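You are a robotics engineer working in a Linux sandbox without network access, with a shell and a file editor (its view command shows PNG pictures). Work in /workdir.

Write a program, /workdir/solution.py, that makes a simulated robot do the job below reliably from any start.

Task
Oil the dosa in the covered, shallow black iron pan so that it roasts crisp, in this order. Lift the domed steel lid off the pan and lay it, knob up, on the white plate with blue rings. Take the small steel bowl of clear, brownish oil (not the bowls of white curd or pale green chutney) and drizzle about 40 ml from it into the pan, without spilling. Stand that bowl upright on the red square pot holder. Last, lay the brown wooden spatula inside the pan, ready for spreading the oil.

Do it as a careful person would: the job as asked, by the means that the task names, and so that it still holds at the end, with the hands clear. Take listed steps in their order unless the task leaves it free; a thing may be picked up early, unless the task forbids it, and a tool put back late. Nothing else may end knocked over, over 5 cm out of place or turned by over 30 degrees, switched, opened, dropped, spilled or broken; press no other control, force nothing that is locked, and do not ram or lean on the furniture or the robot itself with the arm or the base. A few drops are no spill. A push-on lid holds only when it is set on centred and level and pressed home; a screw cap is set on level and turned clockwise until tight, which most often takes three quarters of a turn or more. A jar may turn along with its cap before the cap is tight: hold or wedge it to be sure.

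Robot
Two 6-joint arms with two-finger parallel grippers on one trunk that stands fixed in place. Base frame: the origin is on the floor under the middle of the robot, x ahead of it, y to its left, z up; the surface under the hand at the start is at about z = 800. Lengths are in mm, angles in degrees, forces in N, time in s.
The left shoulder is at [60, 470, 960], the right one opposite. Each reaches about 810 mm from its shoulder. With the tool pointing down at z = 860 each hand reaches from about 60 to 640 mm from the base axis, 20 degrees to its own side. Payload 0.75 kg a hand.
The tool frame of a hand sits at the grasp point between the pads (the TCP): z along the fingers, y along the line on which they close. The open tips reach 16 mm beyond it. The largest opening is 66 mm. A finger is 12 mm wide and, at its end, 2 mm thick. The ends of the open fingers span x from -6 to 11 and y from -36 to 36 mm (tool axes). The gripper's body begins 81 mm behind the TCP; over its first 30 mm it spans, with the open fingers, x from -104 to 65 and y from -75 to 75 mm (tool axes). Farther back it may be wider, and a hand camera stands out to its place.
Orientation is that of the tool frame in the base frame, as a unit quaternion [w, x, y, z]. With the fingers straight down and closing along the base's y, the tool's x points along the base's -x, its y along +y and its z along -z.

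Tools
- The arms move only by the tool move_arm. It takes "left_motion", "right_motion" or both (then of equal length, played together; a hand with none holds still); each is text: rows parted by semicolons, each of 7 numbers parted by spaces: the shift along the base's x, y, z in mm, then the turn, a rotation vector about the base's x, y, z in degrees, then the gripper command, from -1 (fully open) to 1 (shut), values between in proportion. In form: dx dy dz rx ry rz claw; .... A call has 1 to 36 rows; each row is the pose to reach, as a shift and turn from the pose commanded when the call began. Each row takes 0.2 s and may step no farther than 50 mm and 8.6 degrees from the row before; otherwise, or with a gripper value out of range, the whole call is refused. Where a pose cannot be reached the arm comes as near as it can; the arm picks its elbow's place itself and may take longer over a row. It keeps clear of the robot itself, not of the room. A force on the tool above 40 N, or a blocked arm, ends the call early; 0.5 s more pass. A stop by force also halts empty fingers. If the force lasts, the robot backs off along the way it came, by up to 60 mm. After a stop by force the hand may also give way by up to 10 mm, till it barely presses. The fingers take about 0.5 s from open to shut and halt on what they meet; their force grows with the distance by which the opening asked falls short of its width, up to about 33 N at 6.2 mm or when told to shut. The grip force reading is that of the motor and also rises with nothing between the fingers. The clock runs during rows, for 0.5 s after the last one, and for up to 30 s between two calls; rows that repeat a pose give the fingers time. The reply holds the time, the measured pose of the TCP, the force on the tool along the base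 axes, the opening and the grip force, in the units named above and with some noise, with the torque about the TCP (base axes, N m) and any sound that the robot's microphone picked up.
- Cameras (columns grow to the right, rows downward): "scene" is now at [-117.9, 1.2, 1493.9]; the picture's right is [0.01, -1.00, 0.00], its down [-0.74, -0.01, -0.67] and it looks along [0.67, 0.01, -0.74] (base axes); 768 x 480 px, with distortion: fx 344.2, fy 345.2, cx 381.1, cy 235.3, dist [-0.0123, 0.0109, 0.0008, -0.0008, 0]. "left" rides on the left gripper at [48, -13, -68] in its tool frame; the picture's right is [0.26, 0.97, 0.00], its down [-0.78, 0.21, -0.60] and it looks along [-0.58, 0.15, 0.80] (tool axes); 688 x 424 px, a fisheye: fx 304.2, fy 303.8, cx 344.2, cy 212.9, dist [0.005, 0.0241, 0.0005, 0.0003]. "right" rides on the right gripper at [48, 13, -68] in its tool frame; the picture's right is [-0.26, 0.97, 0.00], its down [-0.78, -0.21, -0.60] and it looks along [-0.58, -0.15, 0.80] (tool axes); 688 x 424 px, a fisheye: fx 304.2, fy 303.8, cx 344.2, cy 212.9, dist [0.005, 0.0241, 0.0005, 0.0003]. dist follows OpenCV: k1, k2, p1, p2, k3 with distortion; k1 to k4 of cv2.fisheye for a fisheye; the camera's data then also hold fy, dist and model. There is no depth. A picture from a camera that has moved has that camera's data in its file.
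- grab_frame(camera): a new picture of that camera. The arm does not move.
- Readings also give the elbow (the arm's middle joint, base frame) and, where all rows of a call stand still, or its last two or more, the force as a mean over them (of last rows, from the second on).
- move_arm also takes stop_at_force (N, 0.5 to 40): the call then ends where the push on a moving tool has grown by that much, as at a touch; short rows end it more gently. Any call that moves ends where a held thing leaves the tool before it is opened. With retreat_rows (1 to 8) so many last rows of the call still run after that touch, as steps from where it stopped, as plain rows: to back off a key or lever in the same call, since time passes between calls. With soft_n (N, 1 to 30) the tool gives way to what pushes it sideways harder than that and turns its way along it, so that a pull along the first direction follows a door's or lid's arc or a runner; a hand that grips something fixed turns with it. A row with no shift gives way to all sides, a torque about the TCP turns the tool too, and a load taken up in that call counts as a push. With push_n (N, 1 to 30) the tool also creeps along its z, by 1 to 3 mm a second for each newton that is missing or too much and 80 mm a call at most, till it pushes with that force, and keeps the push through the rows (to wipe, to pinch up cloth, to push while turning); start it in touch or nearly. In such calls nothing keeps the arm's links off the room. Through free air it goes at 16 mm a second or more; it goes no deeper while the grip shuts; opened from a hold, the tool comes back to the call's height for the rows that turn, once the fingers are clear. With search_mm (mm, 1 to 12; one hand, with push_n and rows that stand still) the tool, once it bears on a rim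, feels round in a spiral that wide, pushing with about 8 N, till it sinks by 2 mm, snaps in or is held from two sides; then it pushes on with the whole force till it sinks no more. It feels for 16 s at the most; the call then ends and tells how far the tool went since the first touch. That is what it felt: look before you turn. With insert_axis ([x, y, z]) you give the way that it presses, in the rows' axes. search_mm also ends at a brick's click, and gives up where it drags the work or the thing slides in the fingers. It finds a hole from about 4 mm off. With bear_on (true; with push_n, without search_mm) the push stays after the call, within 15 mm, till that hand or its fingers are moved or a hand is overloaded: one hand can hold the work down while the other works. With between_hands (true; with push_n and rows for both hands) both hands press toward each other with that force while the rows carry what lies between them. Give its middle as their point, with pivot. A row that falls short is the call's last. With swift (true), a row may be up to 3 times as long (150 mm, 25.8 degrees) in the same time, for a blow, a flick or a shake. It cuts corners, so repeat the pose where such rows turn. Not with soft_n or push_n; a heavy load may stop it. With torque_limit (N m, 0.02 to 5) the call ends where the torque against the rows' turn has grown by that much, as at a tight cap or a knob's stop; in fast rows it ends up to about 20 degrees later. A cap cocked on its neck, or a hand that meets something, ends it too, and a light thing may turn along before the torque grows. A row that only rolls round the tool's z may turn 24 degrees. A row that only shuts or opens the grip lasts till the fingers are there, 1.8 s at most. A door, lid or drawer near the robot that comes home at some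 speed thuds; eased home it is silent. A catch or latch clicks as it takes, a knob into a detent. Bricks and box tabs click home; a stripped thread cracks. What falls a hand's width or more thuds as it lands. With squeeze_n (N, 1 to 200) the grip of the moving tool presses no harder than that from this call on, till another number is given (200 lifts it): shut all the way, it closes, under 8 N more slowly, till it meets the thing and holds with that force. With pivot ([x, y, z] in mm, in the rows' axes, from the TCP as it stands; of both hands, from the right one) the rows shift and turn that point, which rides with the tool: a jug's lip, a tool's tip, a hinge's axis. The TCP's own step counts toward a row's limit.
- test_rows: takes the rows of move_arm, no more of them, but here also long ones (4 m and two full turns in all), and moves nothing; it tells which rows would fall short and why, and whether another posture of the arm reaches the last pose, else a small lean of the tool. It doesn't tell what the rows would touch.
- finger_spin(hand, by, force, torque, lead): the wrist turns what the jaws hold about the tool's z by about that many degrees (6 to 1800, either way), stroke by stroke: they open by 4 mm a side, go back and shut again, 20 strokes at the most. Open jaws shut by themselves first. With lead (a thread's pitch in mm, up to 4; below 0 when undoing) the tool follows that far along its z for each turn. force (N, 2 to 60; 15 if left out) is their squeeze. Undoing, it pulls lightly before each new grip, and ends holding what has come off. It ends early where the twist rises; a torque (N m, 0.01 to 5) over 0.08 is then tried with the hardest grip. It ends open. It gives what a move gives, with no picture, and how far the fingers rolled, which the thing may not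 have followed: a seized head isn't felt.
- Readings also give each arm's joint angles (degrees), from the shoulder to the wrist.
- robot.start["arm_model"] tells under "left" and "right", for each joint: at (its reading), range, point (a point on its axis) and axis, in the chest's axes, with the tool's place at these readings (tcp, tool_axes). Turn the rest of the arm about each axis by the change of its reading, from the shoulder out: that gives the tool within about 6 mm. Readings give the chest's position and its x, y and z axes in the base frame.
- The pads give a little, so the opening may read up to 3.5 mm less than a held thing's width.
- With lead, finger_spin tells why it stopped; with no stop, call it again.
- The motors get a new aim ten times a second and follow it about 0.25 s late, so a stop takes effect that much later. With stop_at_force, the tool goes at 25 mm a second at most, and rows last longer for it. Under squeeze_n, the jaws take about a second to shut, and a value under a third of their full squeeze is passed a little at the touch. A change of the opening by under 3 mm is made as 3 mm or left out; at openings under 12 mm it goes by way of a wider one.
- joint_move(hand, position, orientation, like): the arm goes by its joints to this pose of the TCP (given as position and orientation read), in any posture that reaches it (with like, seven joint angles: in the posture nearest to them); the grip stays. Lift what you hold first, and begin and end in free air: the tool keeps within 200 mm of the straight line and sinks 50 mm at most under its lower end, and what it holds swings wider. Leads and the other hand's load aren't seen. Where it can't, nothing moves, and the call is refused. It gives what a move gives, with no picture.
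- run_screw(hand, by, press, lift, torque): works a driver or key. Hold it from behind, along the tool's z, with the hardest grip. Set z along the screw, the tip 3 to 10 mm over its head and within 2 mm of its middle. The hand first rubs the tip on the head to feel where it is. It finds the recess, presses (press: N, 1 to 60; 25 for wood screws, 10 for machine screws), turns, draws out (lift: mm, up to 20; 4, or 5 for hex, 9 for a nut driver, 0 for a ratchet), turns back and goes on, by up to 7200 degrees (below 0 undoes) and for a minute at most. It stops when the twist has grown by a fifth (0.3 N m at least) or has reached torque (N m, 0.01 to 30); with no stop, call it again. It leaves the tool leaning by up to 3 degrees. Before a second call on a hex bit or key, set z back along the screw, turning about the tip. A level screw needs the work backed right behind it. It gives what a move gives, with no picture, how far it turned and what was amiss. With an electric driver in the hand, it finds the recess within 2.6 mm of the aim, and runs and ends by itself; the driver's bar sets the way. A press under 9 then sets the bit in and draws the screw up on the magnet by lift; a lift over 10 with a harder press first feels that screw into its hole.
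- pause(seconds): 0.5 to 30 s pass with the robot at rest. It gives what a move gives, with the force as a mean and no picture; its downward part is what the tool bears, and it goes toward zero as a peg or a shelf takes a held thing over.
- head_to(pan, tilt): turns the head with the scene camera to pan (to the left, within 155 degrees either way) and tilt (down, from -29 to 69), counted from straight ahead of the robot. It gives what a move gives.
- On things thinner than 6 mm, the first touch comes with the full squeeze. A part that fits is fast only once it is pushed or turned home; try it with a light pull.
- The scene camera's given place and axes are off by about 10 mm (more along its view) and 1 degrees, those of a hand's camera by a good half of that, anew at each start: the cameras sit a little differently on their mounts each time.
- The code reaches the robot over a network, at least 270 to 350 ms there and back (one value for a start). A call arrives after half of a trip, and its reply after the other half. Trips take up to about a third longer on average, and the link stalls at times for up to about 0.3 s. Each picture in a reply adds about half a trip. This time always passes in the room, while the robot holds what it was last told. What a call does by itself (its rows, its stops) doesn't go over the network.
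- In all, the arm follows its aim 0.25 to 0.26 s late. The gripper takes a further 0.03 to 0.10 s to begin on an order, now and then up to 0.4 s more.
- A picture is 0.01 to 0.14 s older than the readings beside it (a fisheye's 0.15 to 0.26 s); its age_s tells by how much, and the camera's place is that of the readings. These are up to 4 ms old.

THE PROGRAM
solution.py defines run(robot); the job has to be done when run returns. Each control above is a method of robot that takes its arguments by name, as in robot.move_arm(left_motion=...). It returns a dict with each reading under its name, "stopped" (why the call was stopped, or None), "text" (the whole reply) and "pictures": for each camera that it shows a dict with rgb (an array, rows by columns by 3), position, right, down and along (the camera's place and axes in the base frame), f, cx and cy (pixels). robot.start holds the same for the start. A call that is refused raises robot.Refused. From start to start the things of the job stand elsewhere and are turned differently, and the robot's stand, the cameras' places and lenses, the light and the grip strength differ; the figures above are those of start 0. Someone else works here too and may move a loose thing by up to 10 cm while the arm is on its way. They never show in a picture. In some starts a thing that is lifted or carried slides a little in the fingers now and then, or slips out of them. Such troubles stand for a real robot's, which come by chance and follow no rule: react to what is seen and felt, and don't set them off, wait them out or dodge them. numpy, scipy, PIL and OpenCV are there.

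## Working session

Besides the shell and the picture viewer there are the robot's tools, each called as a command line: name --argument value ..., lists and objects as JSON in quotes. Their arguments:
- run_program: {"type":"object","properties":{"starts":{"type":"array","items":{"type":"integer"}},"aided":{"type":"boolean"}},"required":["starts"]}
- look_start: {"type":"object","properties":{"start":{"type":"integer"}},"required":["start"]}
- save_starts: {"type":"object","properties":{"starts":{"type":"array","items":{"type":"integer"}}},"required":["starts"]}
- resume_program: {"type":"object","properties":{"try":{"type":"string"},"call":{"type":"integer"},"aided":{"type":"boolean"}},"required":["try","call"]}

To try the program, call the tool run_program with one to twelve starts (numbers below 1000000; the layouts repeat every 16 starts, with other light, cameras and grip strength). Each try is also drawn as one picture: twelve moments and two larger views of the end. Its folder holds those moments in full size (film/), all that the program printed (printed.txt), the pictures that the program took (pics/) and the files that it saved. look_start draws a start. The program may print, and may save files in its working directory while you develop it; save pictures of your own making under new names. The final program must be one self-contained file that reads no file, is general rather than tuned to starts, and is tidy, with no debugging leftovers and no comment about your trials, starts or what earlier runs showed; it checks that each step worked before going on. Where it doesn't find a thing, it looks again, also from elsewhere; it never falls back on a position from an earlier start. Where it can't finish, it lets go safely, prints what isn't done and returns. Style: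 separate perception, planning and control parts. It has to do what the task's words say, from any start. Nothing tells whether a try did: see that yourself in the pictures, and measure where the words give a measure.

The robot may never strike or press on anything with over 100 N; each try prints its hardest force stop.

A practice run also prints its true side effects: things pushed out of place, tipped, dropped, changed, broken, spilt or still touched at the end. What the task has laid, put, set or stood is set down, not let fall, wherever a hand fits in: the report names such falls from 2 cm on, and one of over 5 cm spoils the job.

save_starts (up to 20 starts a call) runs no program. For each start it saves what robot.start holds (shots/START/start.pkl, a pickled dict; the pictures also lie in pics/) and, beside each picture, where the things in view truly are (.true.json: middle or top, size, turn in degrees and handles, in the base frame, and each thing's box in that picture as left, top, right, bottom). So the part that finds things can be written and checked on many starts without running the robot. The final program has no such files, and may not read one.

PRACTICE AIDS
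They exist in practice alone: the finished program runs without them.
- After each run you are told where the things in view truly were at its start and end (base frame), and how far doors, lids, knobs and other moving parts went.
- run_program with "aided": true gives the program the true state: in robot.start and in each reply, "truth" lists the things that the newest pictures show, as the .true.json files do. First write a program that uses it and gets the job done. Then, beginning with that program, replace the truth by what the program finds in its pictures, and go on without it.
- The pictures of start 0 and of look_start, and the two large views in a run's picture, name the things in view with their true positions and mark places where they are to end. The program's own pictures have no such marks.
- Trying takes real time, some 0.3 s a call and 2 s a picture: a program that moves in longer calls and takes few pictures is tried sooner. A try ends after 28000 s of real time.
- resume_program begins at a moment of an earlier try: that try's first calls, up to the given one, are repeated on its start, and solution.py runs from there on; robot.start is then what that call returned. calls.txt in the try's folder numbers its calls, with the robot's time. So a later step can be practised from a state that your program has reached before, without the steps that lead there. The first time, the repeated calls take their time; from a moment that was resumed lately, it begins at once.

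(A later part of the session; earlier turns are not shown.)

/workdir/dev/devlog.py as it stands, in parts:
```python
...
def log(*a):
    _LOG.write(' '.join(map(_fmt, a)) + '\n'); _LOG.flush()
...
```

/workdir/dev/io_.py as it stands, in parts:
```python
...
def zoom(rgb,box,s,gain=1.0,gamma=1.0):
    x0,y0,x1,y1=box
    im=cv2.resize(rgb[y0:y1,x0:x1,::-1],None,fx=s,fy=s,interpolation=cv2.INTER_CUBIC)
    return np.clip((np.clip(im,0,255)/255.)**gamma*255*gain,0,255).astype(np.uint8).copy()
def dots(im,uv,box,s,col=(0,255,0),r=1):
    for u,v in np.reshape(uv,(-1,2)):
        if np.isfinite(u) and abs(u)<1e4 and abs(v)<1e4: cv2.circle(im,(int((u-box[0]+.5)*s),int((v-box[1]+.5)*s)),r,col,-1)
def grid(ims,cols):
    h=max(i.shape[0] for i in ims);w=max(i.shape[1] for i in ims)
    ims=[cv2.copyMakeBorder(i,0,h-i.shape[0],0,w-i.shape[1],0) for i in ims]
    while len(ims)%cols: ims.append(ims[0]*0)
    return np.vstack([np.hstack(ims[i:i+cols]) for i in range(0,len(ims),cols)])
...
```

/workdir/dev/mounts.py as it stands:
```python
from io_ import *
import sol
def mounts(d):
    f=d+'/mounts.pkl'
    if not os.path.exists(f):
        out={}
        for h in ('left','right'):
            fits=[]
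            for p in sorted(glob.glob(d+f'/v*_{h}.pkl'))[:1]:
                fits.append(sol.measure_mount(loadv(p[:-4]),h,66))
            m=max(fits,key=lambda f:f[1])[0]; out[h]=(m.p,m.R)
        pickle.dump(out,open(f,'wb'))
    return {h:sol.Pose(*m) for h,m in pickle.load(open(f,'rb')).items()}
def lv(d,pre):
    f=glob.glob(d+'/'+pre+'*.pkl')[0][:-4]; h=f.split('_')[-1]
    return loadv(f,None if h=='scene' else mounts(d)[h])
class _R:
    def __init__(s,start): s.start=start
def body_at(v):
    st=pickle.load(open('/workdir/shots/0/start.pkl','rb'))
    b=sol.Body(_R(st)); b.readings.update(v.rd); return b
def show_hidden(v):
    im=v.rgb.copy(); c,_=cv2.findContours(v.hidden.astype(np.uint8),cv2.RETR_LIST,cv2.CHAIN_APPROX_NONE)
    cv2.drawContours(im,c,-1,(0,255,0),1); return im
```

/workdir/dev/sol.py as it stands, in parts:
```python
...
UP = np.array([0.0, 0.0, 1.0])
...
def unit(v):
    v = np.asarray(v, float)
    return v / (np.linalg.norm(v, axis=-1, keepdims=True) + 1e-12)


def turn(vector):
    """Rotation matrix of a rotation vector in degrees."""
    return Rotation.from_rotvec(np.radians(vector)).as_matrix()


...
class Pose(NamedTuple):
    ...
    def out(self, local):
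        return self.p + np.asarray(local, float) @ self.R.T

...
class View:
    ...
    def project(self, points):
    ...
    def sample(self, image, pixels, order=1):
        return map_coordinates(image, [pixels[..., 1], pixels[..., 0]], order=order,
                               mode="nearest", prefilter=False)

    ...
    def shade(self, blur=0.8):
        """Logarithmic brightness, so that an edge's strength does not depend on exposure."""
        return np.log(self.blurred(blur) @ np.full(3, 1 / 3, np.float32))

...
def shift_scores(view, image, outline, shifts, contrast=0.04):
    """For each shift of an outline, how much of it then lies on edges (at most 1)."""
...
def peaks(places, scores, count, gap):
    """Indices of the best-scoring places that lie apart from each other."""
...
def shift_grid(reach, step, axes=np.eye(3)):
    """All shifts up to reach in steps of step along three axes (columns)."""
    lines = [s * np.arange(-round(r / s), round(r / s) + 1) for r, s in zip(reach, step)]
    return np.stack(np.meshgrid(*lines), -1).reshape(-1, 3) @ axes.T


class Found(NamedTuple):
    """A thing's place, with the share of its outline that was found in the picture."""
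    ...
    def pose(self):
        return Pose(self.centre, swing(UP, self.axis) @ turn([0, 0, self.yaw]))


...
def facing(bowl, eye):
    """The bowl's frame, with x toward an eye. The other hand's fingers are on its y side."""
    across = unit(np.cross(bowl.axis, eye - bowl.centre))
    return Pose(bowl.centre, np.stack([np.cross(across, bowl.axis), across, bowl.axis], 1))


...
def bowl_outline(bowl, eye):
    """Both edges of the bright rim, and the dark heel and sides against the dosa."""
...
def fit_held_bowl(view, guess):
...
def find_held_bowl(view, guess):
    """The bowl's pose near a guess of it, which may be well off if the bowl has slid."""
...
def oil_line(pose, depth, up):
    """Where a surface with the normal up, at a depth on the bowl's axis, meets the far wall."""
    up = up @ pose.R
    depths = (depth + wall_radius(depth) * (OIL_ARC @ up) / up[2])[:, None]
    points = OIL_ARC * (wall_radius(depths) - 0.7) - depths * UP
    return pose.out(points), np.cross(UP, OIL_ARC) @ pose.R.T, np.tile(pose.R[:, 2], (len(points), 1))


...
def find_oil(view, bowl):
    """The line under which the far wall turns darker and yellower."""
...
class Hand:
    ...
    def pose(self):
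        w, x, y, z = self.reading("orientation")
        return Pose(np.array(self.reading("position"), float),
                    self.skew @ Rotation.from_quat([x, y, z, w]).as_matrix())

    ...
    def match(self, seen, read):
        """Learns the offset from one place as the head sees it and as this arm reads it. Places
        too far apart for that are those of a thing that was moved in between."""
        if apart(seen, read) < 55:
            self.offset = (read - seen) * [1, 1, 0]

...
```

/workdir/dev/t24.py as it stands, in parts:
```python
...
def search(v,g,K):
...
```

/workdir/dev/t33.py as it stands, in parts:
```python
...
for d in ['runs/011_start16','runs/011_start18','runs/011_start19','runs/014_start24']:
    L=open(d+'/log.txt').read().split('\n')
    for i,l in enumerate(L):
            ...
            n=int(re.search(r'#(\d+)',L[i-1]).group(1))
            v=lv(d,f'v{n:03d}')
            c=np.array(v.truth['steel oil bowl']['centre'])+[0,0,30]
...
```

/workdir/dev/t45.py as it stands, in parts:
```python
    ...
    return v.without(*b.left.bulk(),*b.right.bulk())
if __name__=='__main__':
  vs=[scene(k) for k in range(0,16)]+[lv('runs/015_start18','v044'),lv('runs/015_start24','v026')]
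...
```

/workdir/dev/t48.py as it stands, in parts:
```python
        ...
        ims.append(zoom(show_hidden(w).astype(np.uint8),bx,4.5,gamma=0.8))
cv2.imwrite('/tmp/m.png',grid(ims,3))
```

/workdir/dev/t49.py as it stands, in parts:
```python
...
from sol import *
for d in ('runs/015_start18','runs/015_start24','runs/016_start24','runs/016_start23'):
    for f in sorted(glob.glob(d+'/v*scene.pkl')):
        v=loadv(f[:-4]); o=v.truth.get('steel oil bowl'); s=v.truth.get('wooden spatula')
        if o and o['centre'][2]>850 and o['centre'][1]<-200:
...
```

```bash
cd /workdir && for k in 16 19 26; do grep -B1 "^gauge" runs/017_start$k/log.txt | grep pic | head -4 | cut -c1-70; done; cat > dev/t50.py <<'E'
from mounts import *
from sol import *
import re
def gauges(d):
    L=open(d+'/log.txt').read().split('\n'); out=[]
    for i,l in enumerate(L):
        if l.startswith('gauge'):
            n=int(re.match(r'\s+#(\d+)',L[i-1]).group(1)); c=np.array(re.search(r'<\[([^]]*)\]',l).group(1).split(),float); t=np.array(re.search(r'tilt \[([^]]*)\]',l).group(1).split(),float)/57.3
            out.append((f'v{n:03d}',c,unit(np.r_[t,1])))
    return out
def gv(d,g):
    v=lv(d,g[0]); b=find_held_bowl(v,Found(g[1],g[2],0)); return v,b
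def pic(v,b,o=None,s=3.2):
    u=v.project(b.centre-20*UP).astype(int); bx=(u[0]-95,u[1]-80,u[0]+95,u[1]+70)
    im=zoom(v.rgb.astype(np.uint8),bx,s,gamma=0.8)
    if o is not None: dots(im,v.project(oil_line(facing(b,v.pose.p),o.depth,o.up)[0][::6]),bx,s,(255,0,0))
    return im[::-1,::-1].copy()
if __name__=='__main__':
  ims=[]
  for d in ('runs/017_start16','runs/017_start19','runs/017_start26'):
    for g in gauges(d)[:3]:
        v,b=gv(d,g); o=find_oil(v,b); im=pic(v,b,o); cv2.putText(im,f'{d[-2:]} {g[0]} {o.depth:.1f} {o.support:.2f}',(5,20),0,0.7,(0,255,255),2); ims.append(im)
  cv2.imwrite('/tmp/m.png',grid(ims,3))
E
python3 -c "
import sys; sys.path.insert(0,'dev'); exec(open('dev/t50.py').read())"
```

```text
  #140 pic left ('steel oil', [440.0, 84.0, 873.0], 5) ('wooden sp', [
  #143 pic left ('steel oil', [441.0, 81.0, 869.0], 2) ('wooden sp', [
  #153 pic left ('steel oil', [441.0, 81.0, 870.0], 2) ('wooden sp', [
  #170 pic left ('steel oil', [441.0, 83.0, 875.0], 3) ('wooden sp', [
  #99 pic left ('steel oil', [385.0, 31.0, 876.0], 2) ('wooden sp', [2
  #100 pic left ('steel oil', [385.0, 31.0, 877.0], 2) ('wooden sp', [
  #109 pic left ('steel oil', [383.0, 26.0, 870.0], 2) ('wooden sp', [
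  #112 pic left ('steel oil', [387.0, 27.0, 874.0], 5) ('wooden sp', [
  #79 pic left ('steel oil', [395.0, 25.0, 878.0], 2) ('wooden sp', [2
  #88 pic left ('steel oil', [395.0, 24.0, 878.0], 3) ('wooden sp', [2
  #97 pic left ('steel oil', [395.0, 24.0, 878.0], 3) ('wooden sp', [2
  #106 pic left ('steel oil', [395.0, 25.0, 877.0], 4) ('wooden sp', [
```

View /tmp/m.png

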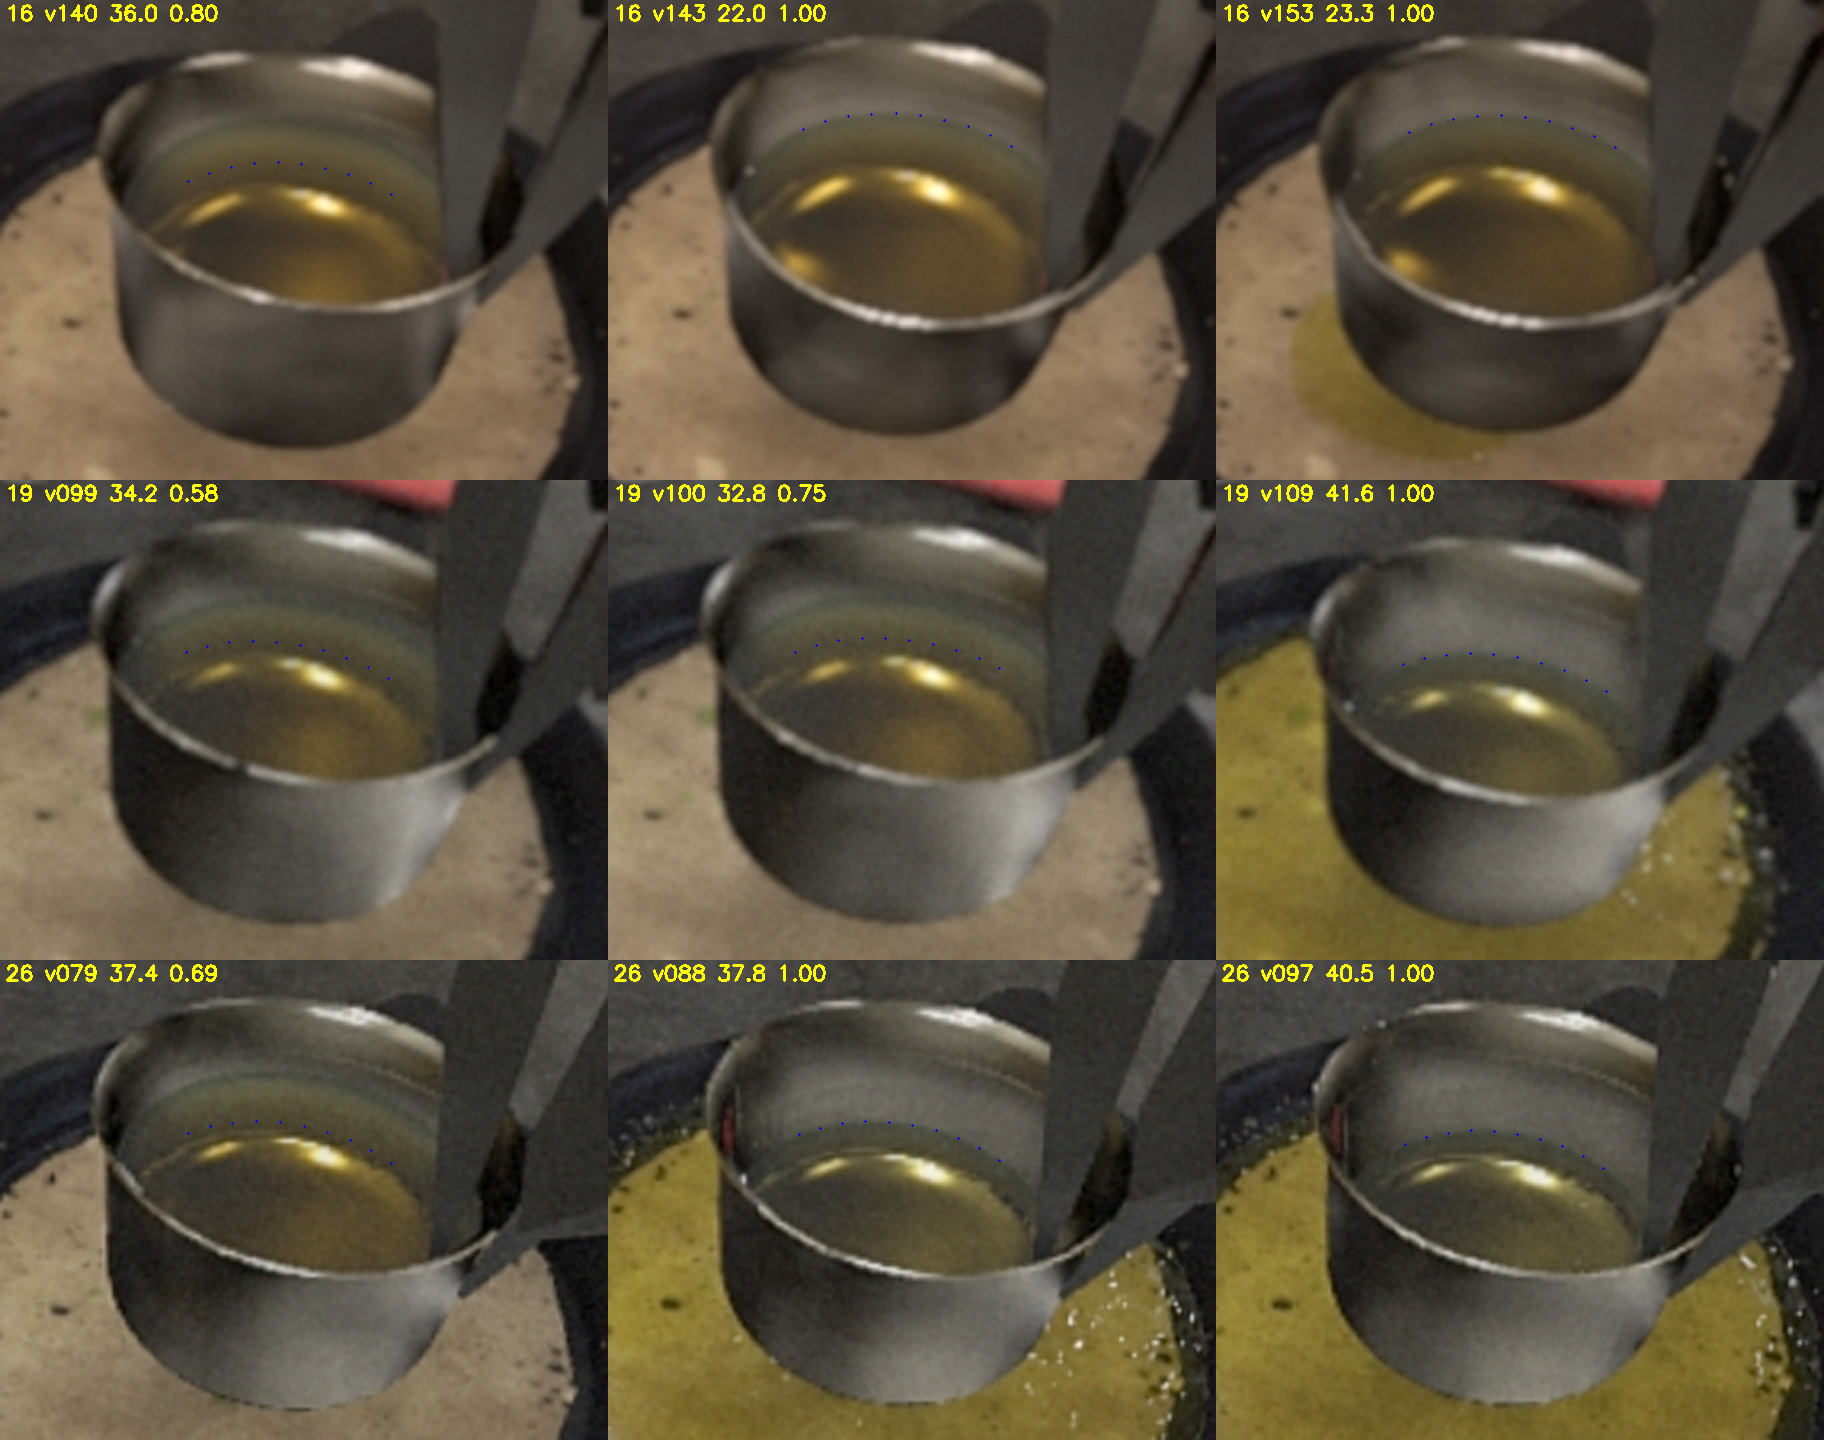

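```bash
cd /workdir && cat > dev/t51.py <<'E'
from t50 import *
def allg(runs):
    out=[]
    for d in runs:
        f=d+'/gauges.pkl'
        if not os.path.exists(f):
            r=[]
            for g in gauges(d):
                v,b=gv(d,g); r.append((g[0],b.centre,b.axis,b.support))
            pickle.dump(r,open(f,'wb'))
        out+=[(d,n,Found(c,a,s)) for n,c,a,s in pickle.load(open(f,'rb'))]
    return out
RUNS=['runs/015_start18','runs/016_start24','runs/016_start23','runs/017_start16','runs/017_start19','runs/017_start26']
def profile(v,b):
    pose=facing(b,v.pose.p); depths=np.arange(2,52,0.5)
    px=v.project(np.array([oil_line(pose,d,UP)[0] for d in depths]))
    c=np.stack([v.sample(v.rgb[...,k],px) for k in range(3)],-1)
    return depths,c
if __name__=='__main__':
    G=allg(RUNS); ims=[]
    pick=[g for k,g in enumerate(G) if k==0 or G[k-1][0]!=g[0] or (k>1 and G[k-2][0]!=g[0]) ]+[g for g in G if g[0][-2:]=='26'][2:4]+[G[4],G[8]]
    for d,n,b in pick:
        v=lv(d,n); depths,c=profile(v,b); L=np.log(c.mean(1)+12)
        im=np.full((300,460,3),255,np.uint8)
        strip=cv2.resize(np.clip(c.transpose(1,0,2)[...,::-1]*1.5,0,255).astype(np.uint8),(450,50),interpolation=cv2.INTER_NEAREST); im[:50,:450]=strip
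        for y,col,sc,o in ((L.mean(1)-L.mean(),(0,0,0),150,170),(L[:,1]-L[:,2],(0,170,200),400,280),(L[:,0]-L[:,1],(0,0,255),400,200)):
            cv2.polylines(im,[np.int32(np.stack([(depths-2)*9,o-y*sc],1))],False,col,2)
        for x in range(10,51,10): cv2.line(im,((x-2)*9,50),((x-2)*9,300),(200,200,200),1)
        cv2.putText(im,d[-2:]+n,(5,70),0,0.6,(255,0,0),2); ims.append(im)
    cv2.imwrite('/tmp/m.png',grid(ims,4))
E
python3 -c "
import sys; sys.path.insert(0,'dev'); exec(open('dev/t51.py').read())"
```

```text
(no output)
```

View /tmp/m.png

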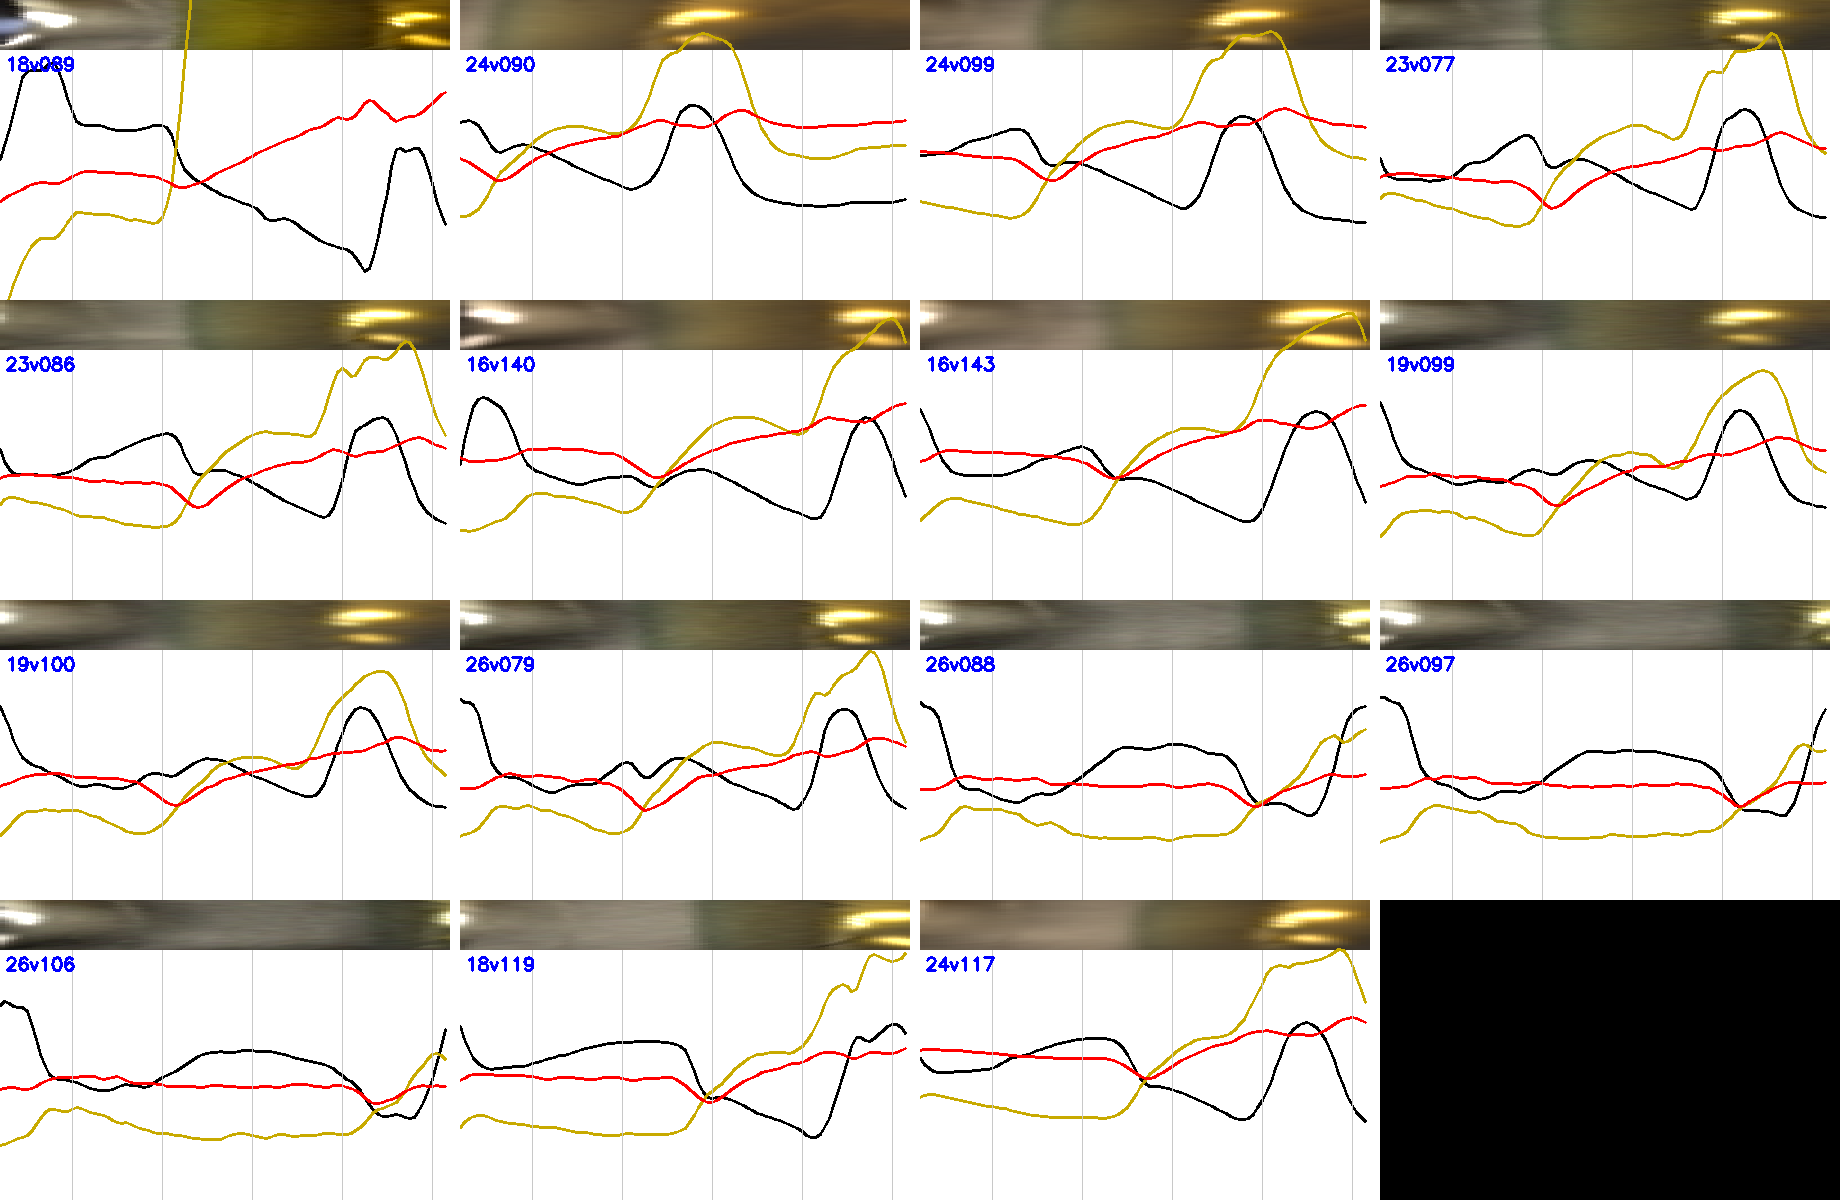

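```bash
cd /workdir && grep "^gauge" runs/016_start24/log.txt | cut -c1-150; cat > dev/t52.py <<'E'
from t51 import *
G=allg(RUNS); ims=[]
for d,n,b in [g for g in G if g[0]=='runs/016_start24']+[G[0]]+[g for g in G if g[1]=='v109']:
    v=lv(d,n); c=np.array(v.truth['steel oil bowl']['centre'],float)
    u=v.project(b.centre-20*UP).astype(int); bx=(u[0]-95,u[1]-80,u[0]+95,u[1]+70); s=3.2
    im=zoom(v.rgb.astype(np.uint8),bx,s,gamma=0.8); dots(im,v.project(bowl_outline(b,v.pose.p)[0]),bx,s,(0,255,0))
    im=im[::-1,::-1].copy(); cv2.putText(im,f'{d[-2:]} {n} {b.support:.2f} {b.axis[:2]*57.3}',(5,20),0,0.7,(0,255,255),2); ims.append(im); print(n,b.centre,c)
cv2.imwrite('/tmp/m.png',grid(ims,3))
E
python3 -c "
import sys; sys.path.insert(0,'dev'); exec(open('dev/t52.py').read())"
```

```text
gauge <[389.1  17.2 913.8] tilt [-4.2  0. ] sup 0.82 yaw 0> off [ 0.1 -6.8 14.4] read [-0.1  0.2] depth 20.47 [-2.3 -0.3] 1.0
gauge <[388.5  15.2 911. ] tilt [-4.4 -0.5] sup 0.86 yaw 0> off [-0.  -6.8 14.3] read [-0.4 -0. ] depth 21.52 [-2.1 -0.3] 1.0
gauge <[388.3  14.9 910.6] tilt [-4.1 -0.7] sup 0.84 yaw 0> off [ 0.6 -6.8 14.1] read [-0.1  0.1] depth 25.54 [-2.3 -0.3] 1.0
gauge <[388.1  15.9 911.1] tilt [-4. -1.] sup 0.83 yaw 0> off [ 0.5 -6.2 13.9] read [0.1 0.2] depth 27.82 [-2.4 -0.3] 1.0
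v090 [393.7 -10.8 891.3] [388.  18. 872.]
v099 [389.3   2.7 907.7] [388.  16. 869.]
v108 [387.5   9.1 916.3] [387.  16. 869.]
v117 [387.3  10.2 916.7] [387.  17. 869.]
v089 [430.2  25.1 895. ] [430.  25. 862.]
v109 [382.5  39.4 929.3] [383.  26. 870.]
```

View /tmp/m.png

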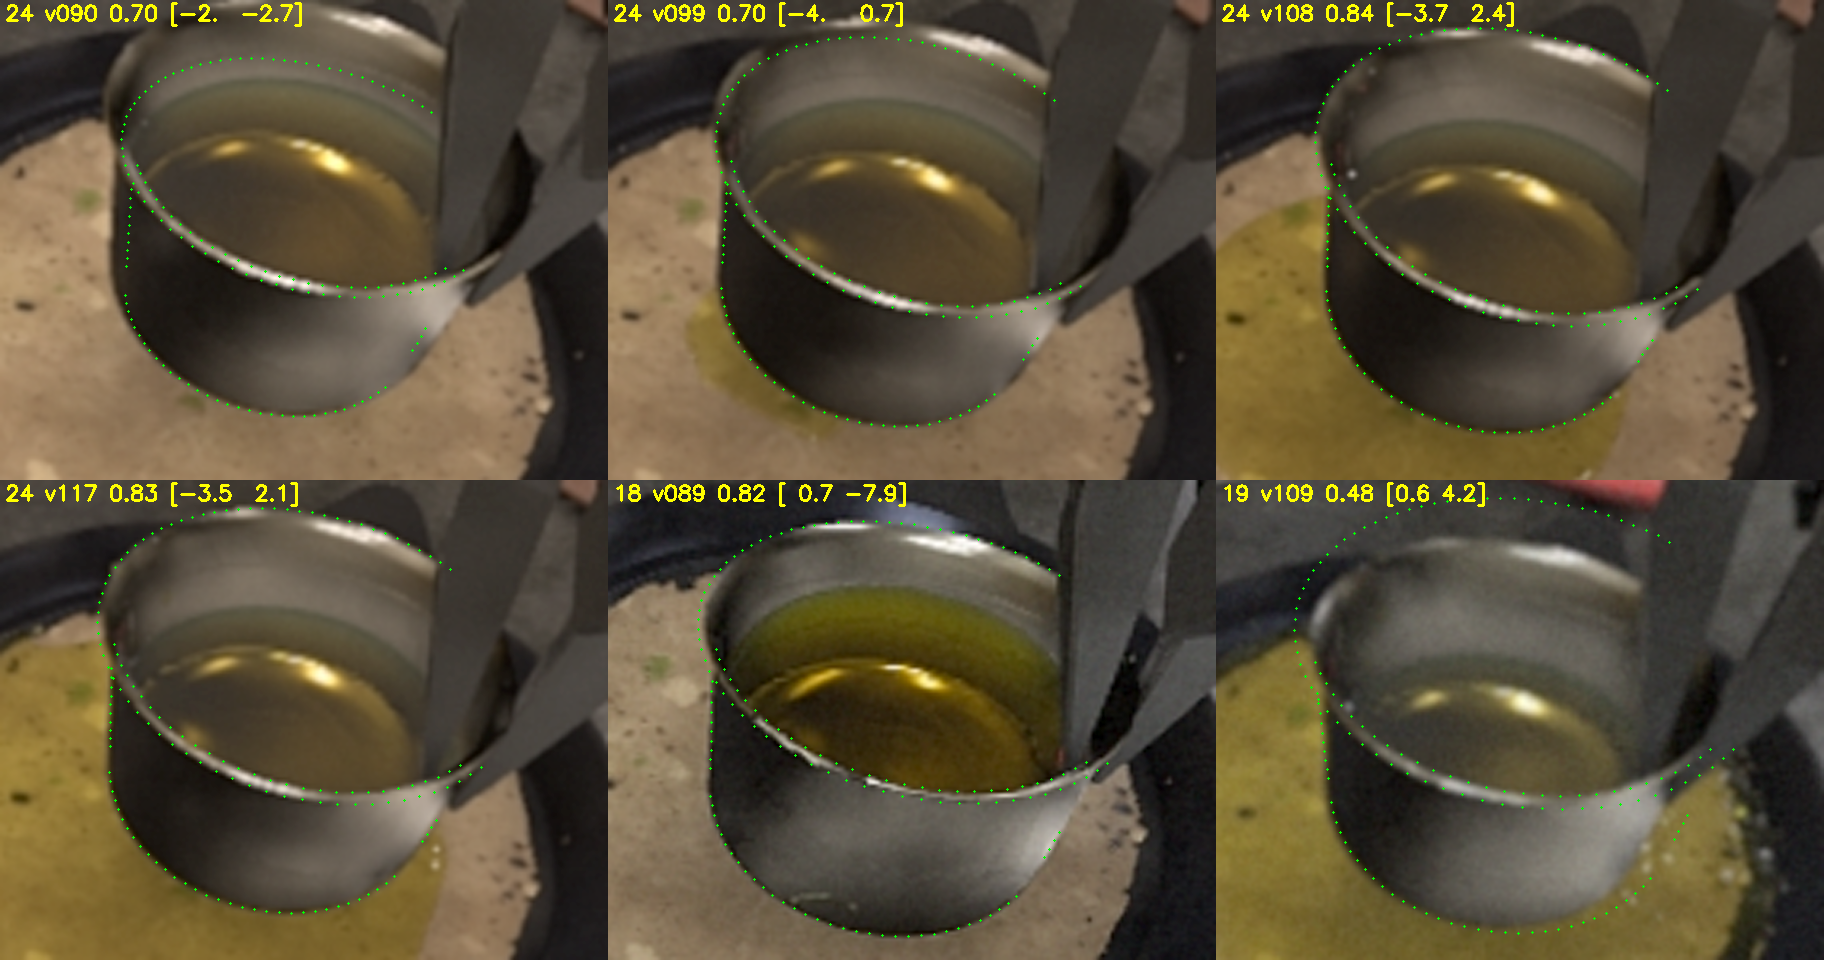

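```bash
cd /workdir && cat > dev/t53.py <<'E'
from t51 import *
import time
def strength(view,bowl,con=0.1):
    return shift_scores(view,view.shade(),bowl_outline(bowl,view.pose.p),np.zeros((1,3)),con)[0]
def search(view, guess, con=0.12, blur=1.3, n=8, sub=2):
    sight = unit(guess.centre - view.pose.p)
    across = unit(np.cross(sight, UP))
    shifts = shift_grid([39, 39, 35], [1.5, 1.5, 5], np.stack([across, np.cross(sight, across), sight], 1))
    guesses = []
    for roll in (-7, 0, 7):
        for pitch in (-15,-10, -5, 0, 5,10, 15):
            leaning = guess._replace(axis=turn(across * pitch + np.cross(UP, across) * roll) @ guess.axis)
            outline = [part[::3] for part in bowl_outline(leaning, view.pose.p)]
            scores = shift_scores(view, view.shade(blur), outline, shifts, con)
            guesses += [leaning._replace(centre=guess.centre + shifts[i], support=scores[i])
                        for i in peaks(shifts, scores, 2, 6.0)]
    guesses.sort(key=lambda found: -found.support)
    return [fit_held_bowl(view, each) for each in guesses[:n]]
if __name__=='__main__':
    G=allg(RUNS)
    for d,n,b in [g for g in G if g[1] in ('v090','v099','v109','v079','v140')]:
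        v=lv(d,n); g=[x for x in gauges(d) if x[0]==n][0]; t=time.time()
        fits=search(v,Found(g[1],g[2],0)); 
        print(d[-2:],n,round(time.time()-t,1),'ref',g[1])
        for f in fits+[b]: print('     ',f.centre,f.axis[:2]*57.3,'sup %.2f'%f.support,'str %.2f %.2f %.2f'%(strength(v,f,0.05),strength(v,f,0.1),strength(v,f,0.2)))
E
python3 -c "
import sys; sys.path.insert(0,'dev'); exec(open('dev/t53.py').read())"
```

```text
24 v090 5.4 ref [389.1  17.2 913.8]
      [388.4  12.1 919.4] [-3.7  3.1] sup 0.82 str 0.77 0.73 0.65
      [393.7 -10.9 891.2] [-2.  -2.7] sup 0.70 str 0.71 0.61 0.48
      [392.1  -4.8 898.8] [-2.6 -1.2] sup 0.65 str 0.66 0.58 0.47
      [393.4   3.5 906.8] [-7.3 -2.3] sup 0.45 str 0.39 0.38 0.33
      [388.4  12.1 919.4] [-3.7  3.1] sup 0.82 str 0.77 0.73 0.65
      [392.2  -7.6 895.6] [-1.1 -1.5] sup 0.64 str 0.65 0.56 0.45
      [388.4  12.1 919.4] [-3.7  3.1] sup 0.83 str 0.77 0.74 0.65
      [392.1  -4.9 898.7] [-2.6 -1.1] sup 0.66 str 0.67 0.59 0.48
      [393.7 -10.8 891.3] [-2.  -2.7] sup 0.70 str 0.71 0.61 0.48
24 v099 5.2 ref [388.5  15.2 911. ]
      [387.7   9.6 916.6] [-4.   2.7] sup 0.86 str 0.78 0.75 0.67
      [389.3   2.9 907.9] [-4.   0.7] sup 0.70 str 0.53 0.51 0.45
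      [393.  -13.2 887.4] [-2.2 -3. ] sup 0.66 str 0.65 0.57 0.46
      [387.7   9.6 916.6] [-4.   2.7] sup 0.86 str 0.78 0.75 0.67
      [391.5  -8.1 894.2] [-2.6 -1.6] sup 0.64 str 0.65 0.57 0.46
      [391.4  -8.2 894. ] [-2.5 -1.5] sup 0.66 str 0.66 0.57 0.46
      [387.7   9.5 916.5] [-3.9  2.7] sup 0.86 str 0.77 0.75 0.67
      [391.3  -8.5 893.7] [-2.1 -1.6] sup 0.67 str 0.66 0.57 0.45
      [389.3   2.7 907.7] [-4.   0.7] sup 0.70 str 0.51 0.50 0.44
16 v140 5.6 ref [441.4  87.2 901.9]
      [441.4  89.1 900.3] [ 1.9 -5.5] sup 0.86 str 0.87 0.82 0.67
      [441.4  89.1 900.3] [ 1.9 -5.5] sup 0.86 str 0.87 0.82 0.67
      [441.3  89.  900.3] [ 1.9 -5.5] sup 0.86 str 0.85 0.80 0.66
      [441.4  89.1 900.4] [ 1.9 -5.5] sup 0.87 str 0.86 0.81 0.67
      [441.4  89.1 900.3] [ 1.9 -5.5] sup 0.86 str 0.87 0.82 0.67
      [444.9  73.5 876.5] [  2.9 -10.5] sup 0.65 str 0.54 0.48 0.36
      [446.1  68.9 869.1] [  3.4 -12.1] sup 0.62 str 0.51 0.47 0.36
      [441.4  89.1 900.3] [ 1.9 -5.5] sup 0.86 str 0.87 0.82 0.67
      [441.4  89.2 900.4] [ 2.  -5.4] sup 0.87 str 0.87 0.82 0.68
19 v099 5.4 ref [390.   34.7 910.8]
      [389.8  29.9 916.3] [0.2 0.6] sup 0.77 str 0.70 0.68 0.59
      [389.8  29.9 916.4] [0.2 0.6] sup 0.77 str 0.70 0.68 0.59
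      [397.8   5.9 886.1] [ 1.1 -6.3] sup 0.56 str 0.59 0.52 0.40
      [392.2  29.5 912.8] [1.1 4.9] sup 0.45 str 0.50 0.46 0.38
      [393.3  11.7 893.6] [ 4.  -4.5] sup 0.54 str 0.54 0.48 0.36
      [394.9  30.1 908.1] [ 1.9 11.7] sup 0.33 str 0.41 0.37 0.30
      [389.8  29.8 916.3] [0.2 0.6] sup 0.77 str 0.70 0.68 0.59
      [389.8  30.  916.4] [0.2 0.6] sup 0.78 str 0.70 0.68 0.59
      [389.8  29.9 916.3] [0.2 0.6] sup 0.77 str 0.70 0.68 0.59
19 v109 5.4 ref [385.8  34.8 909.9]
      [388.2  24.3 910.7] [-0.1  0.9] sup 0.75 str 0.63 0.62 0.54
      [380.   39.4 924.1] [ 2.1 -2.5] sup 0.44 str 0.47 0.44 0.36
      [388.2  24.3 910.7] [-0.1  0.9] sup 0.75 str 0.63 0.62 0.54
      [388.3  24.1 910.5] [-0.2  0.9] sup 0.75 str 0.63 0.61 0.53
      [390.2   7.1 887.3] [ 5.3 -4.5] sup 0.47 str 0.50 0.42 0.32
      [390.1   7.  887.3] [ 5.4 -4.5] sup 0.45 str 0.49 0.41 0.31
      [388.3  24.2 910.5] [-0.2  0.9] sup 0.75 str 0.63 0.61 0.53
      [388.8  24.7 910.2] [0.7 2.1] sup 0.56 str 0.50 0.48 0.41
      [382.5  39.4 929.3] [0.6 4.2] sup 0.48 str 0.45 0.41 0.33
26 v079 5.7 ref [393.   29.8 910.7]
      [391.   31.4 909. ] [ 1.4 -2.8] sup 0.83 str 0.72 0.69 0.61
      [391.   31.5 909. ] [ 1.4 -2.8] sup 0.83 str 0.72 0.69 0.61
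      [403.5   6.3 888.2] [-7.   9.8] sup 0.43 str 0.39 0.37 0.33
      [395.9  11.5 879.2] [ 2.  -9.3] sup 0.60 str 0.57 0.50 0.40
      [390.5  17.3 887.3] [ 6.9 -8.3] sup 0.56 str 0.56 0.50 0.40
      [391.1  31.4 908.9] [ 1.4 -2.8] sup 0.83 str 0.71 0.69 0.61
      [403.2   7.2 889.4] [-7. 10.] sup 0.43 str 0.38 0.35 0.32
      [391.5  16.5 886.7] [ 5.5 -7.9] sup 0.56 str 0.59 0.52 0.41
      [391.   31.5 909. ] [ 1.4 -2.8] sup 0.83 str 0.72 0.69 0.61
```

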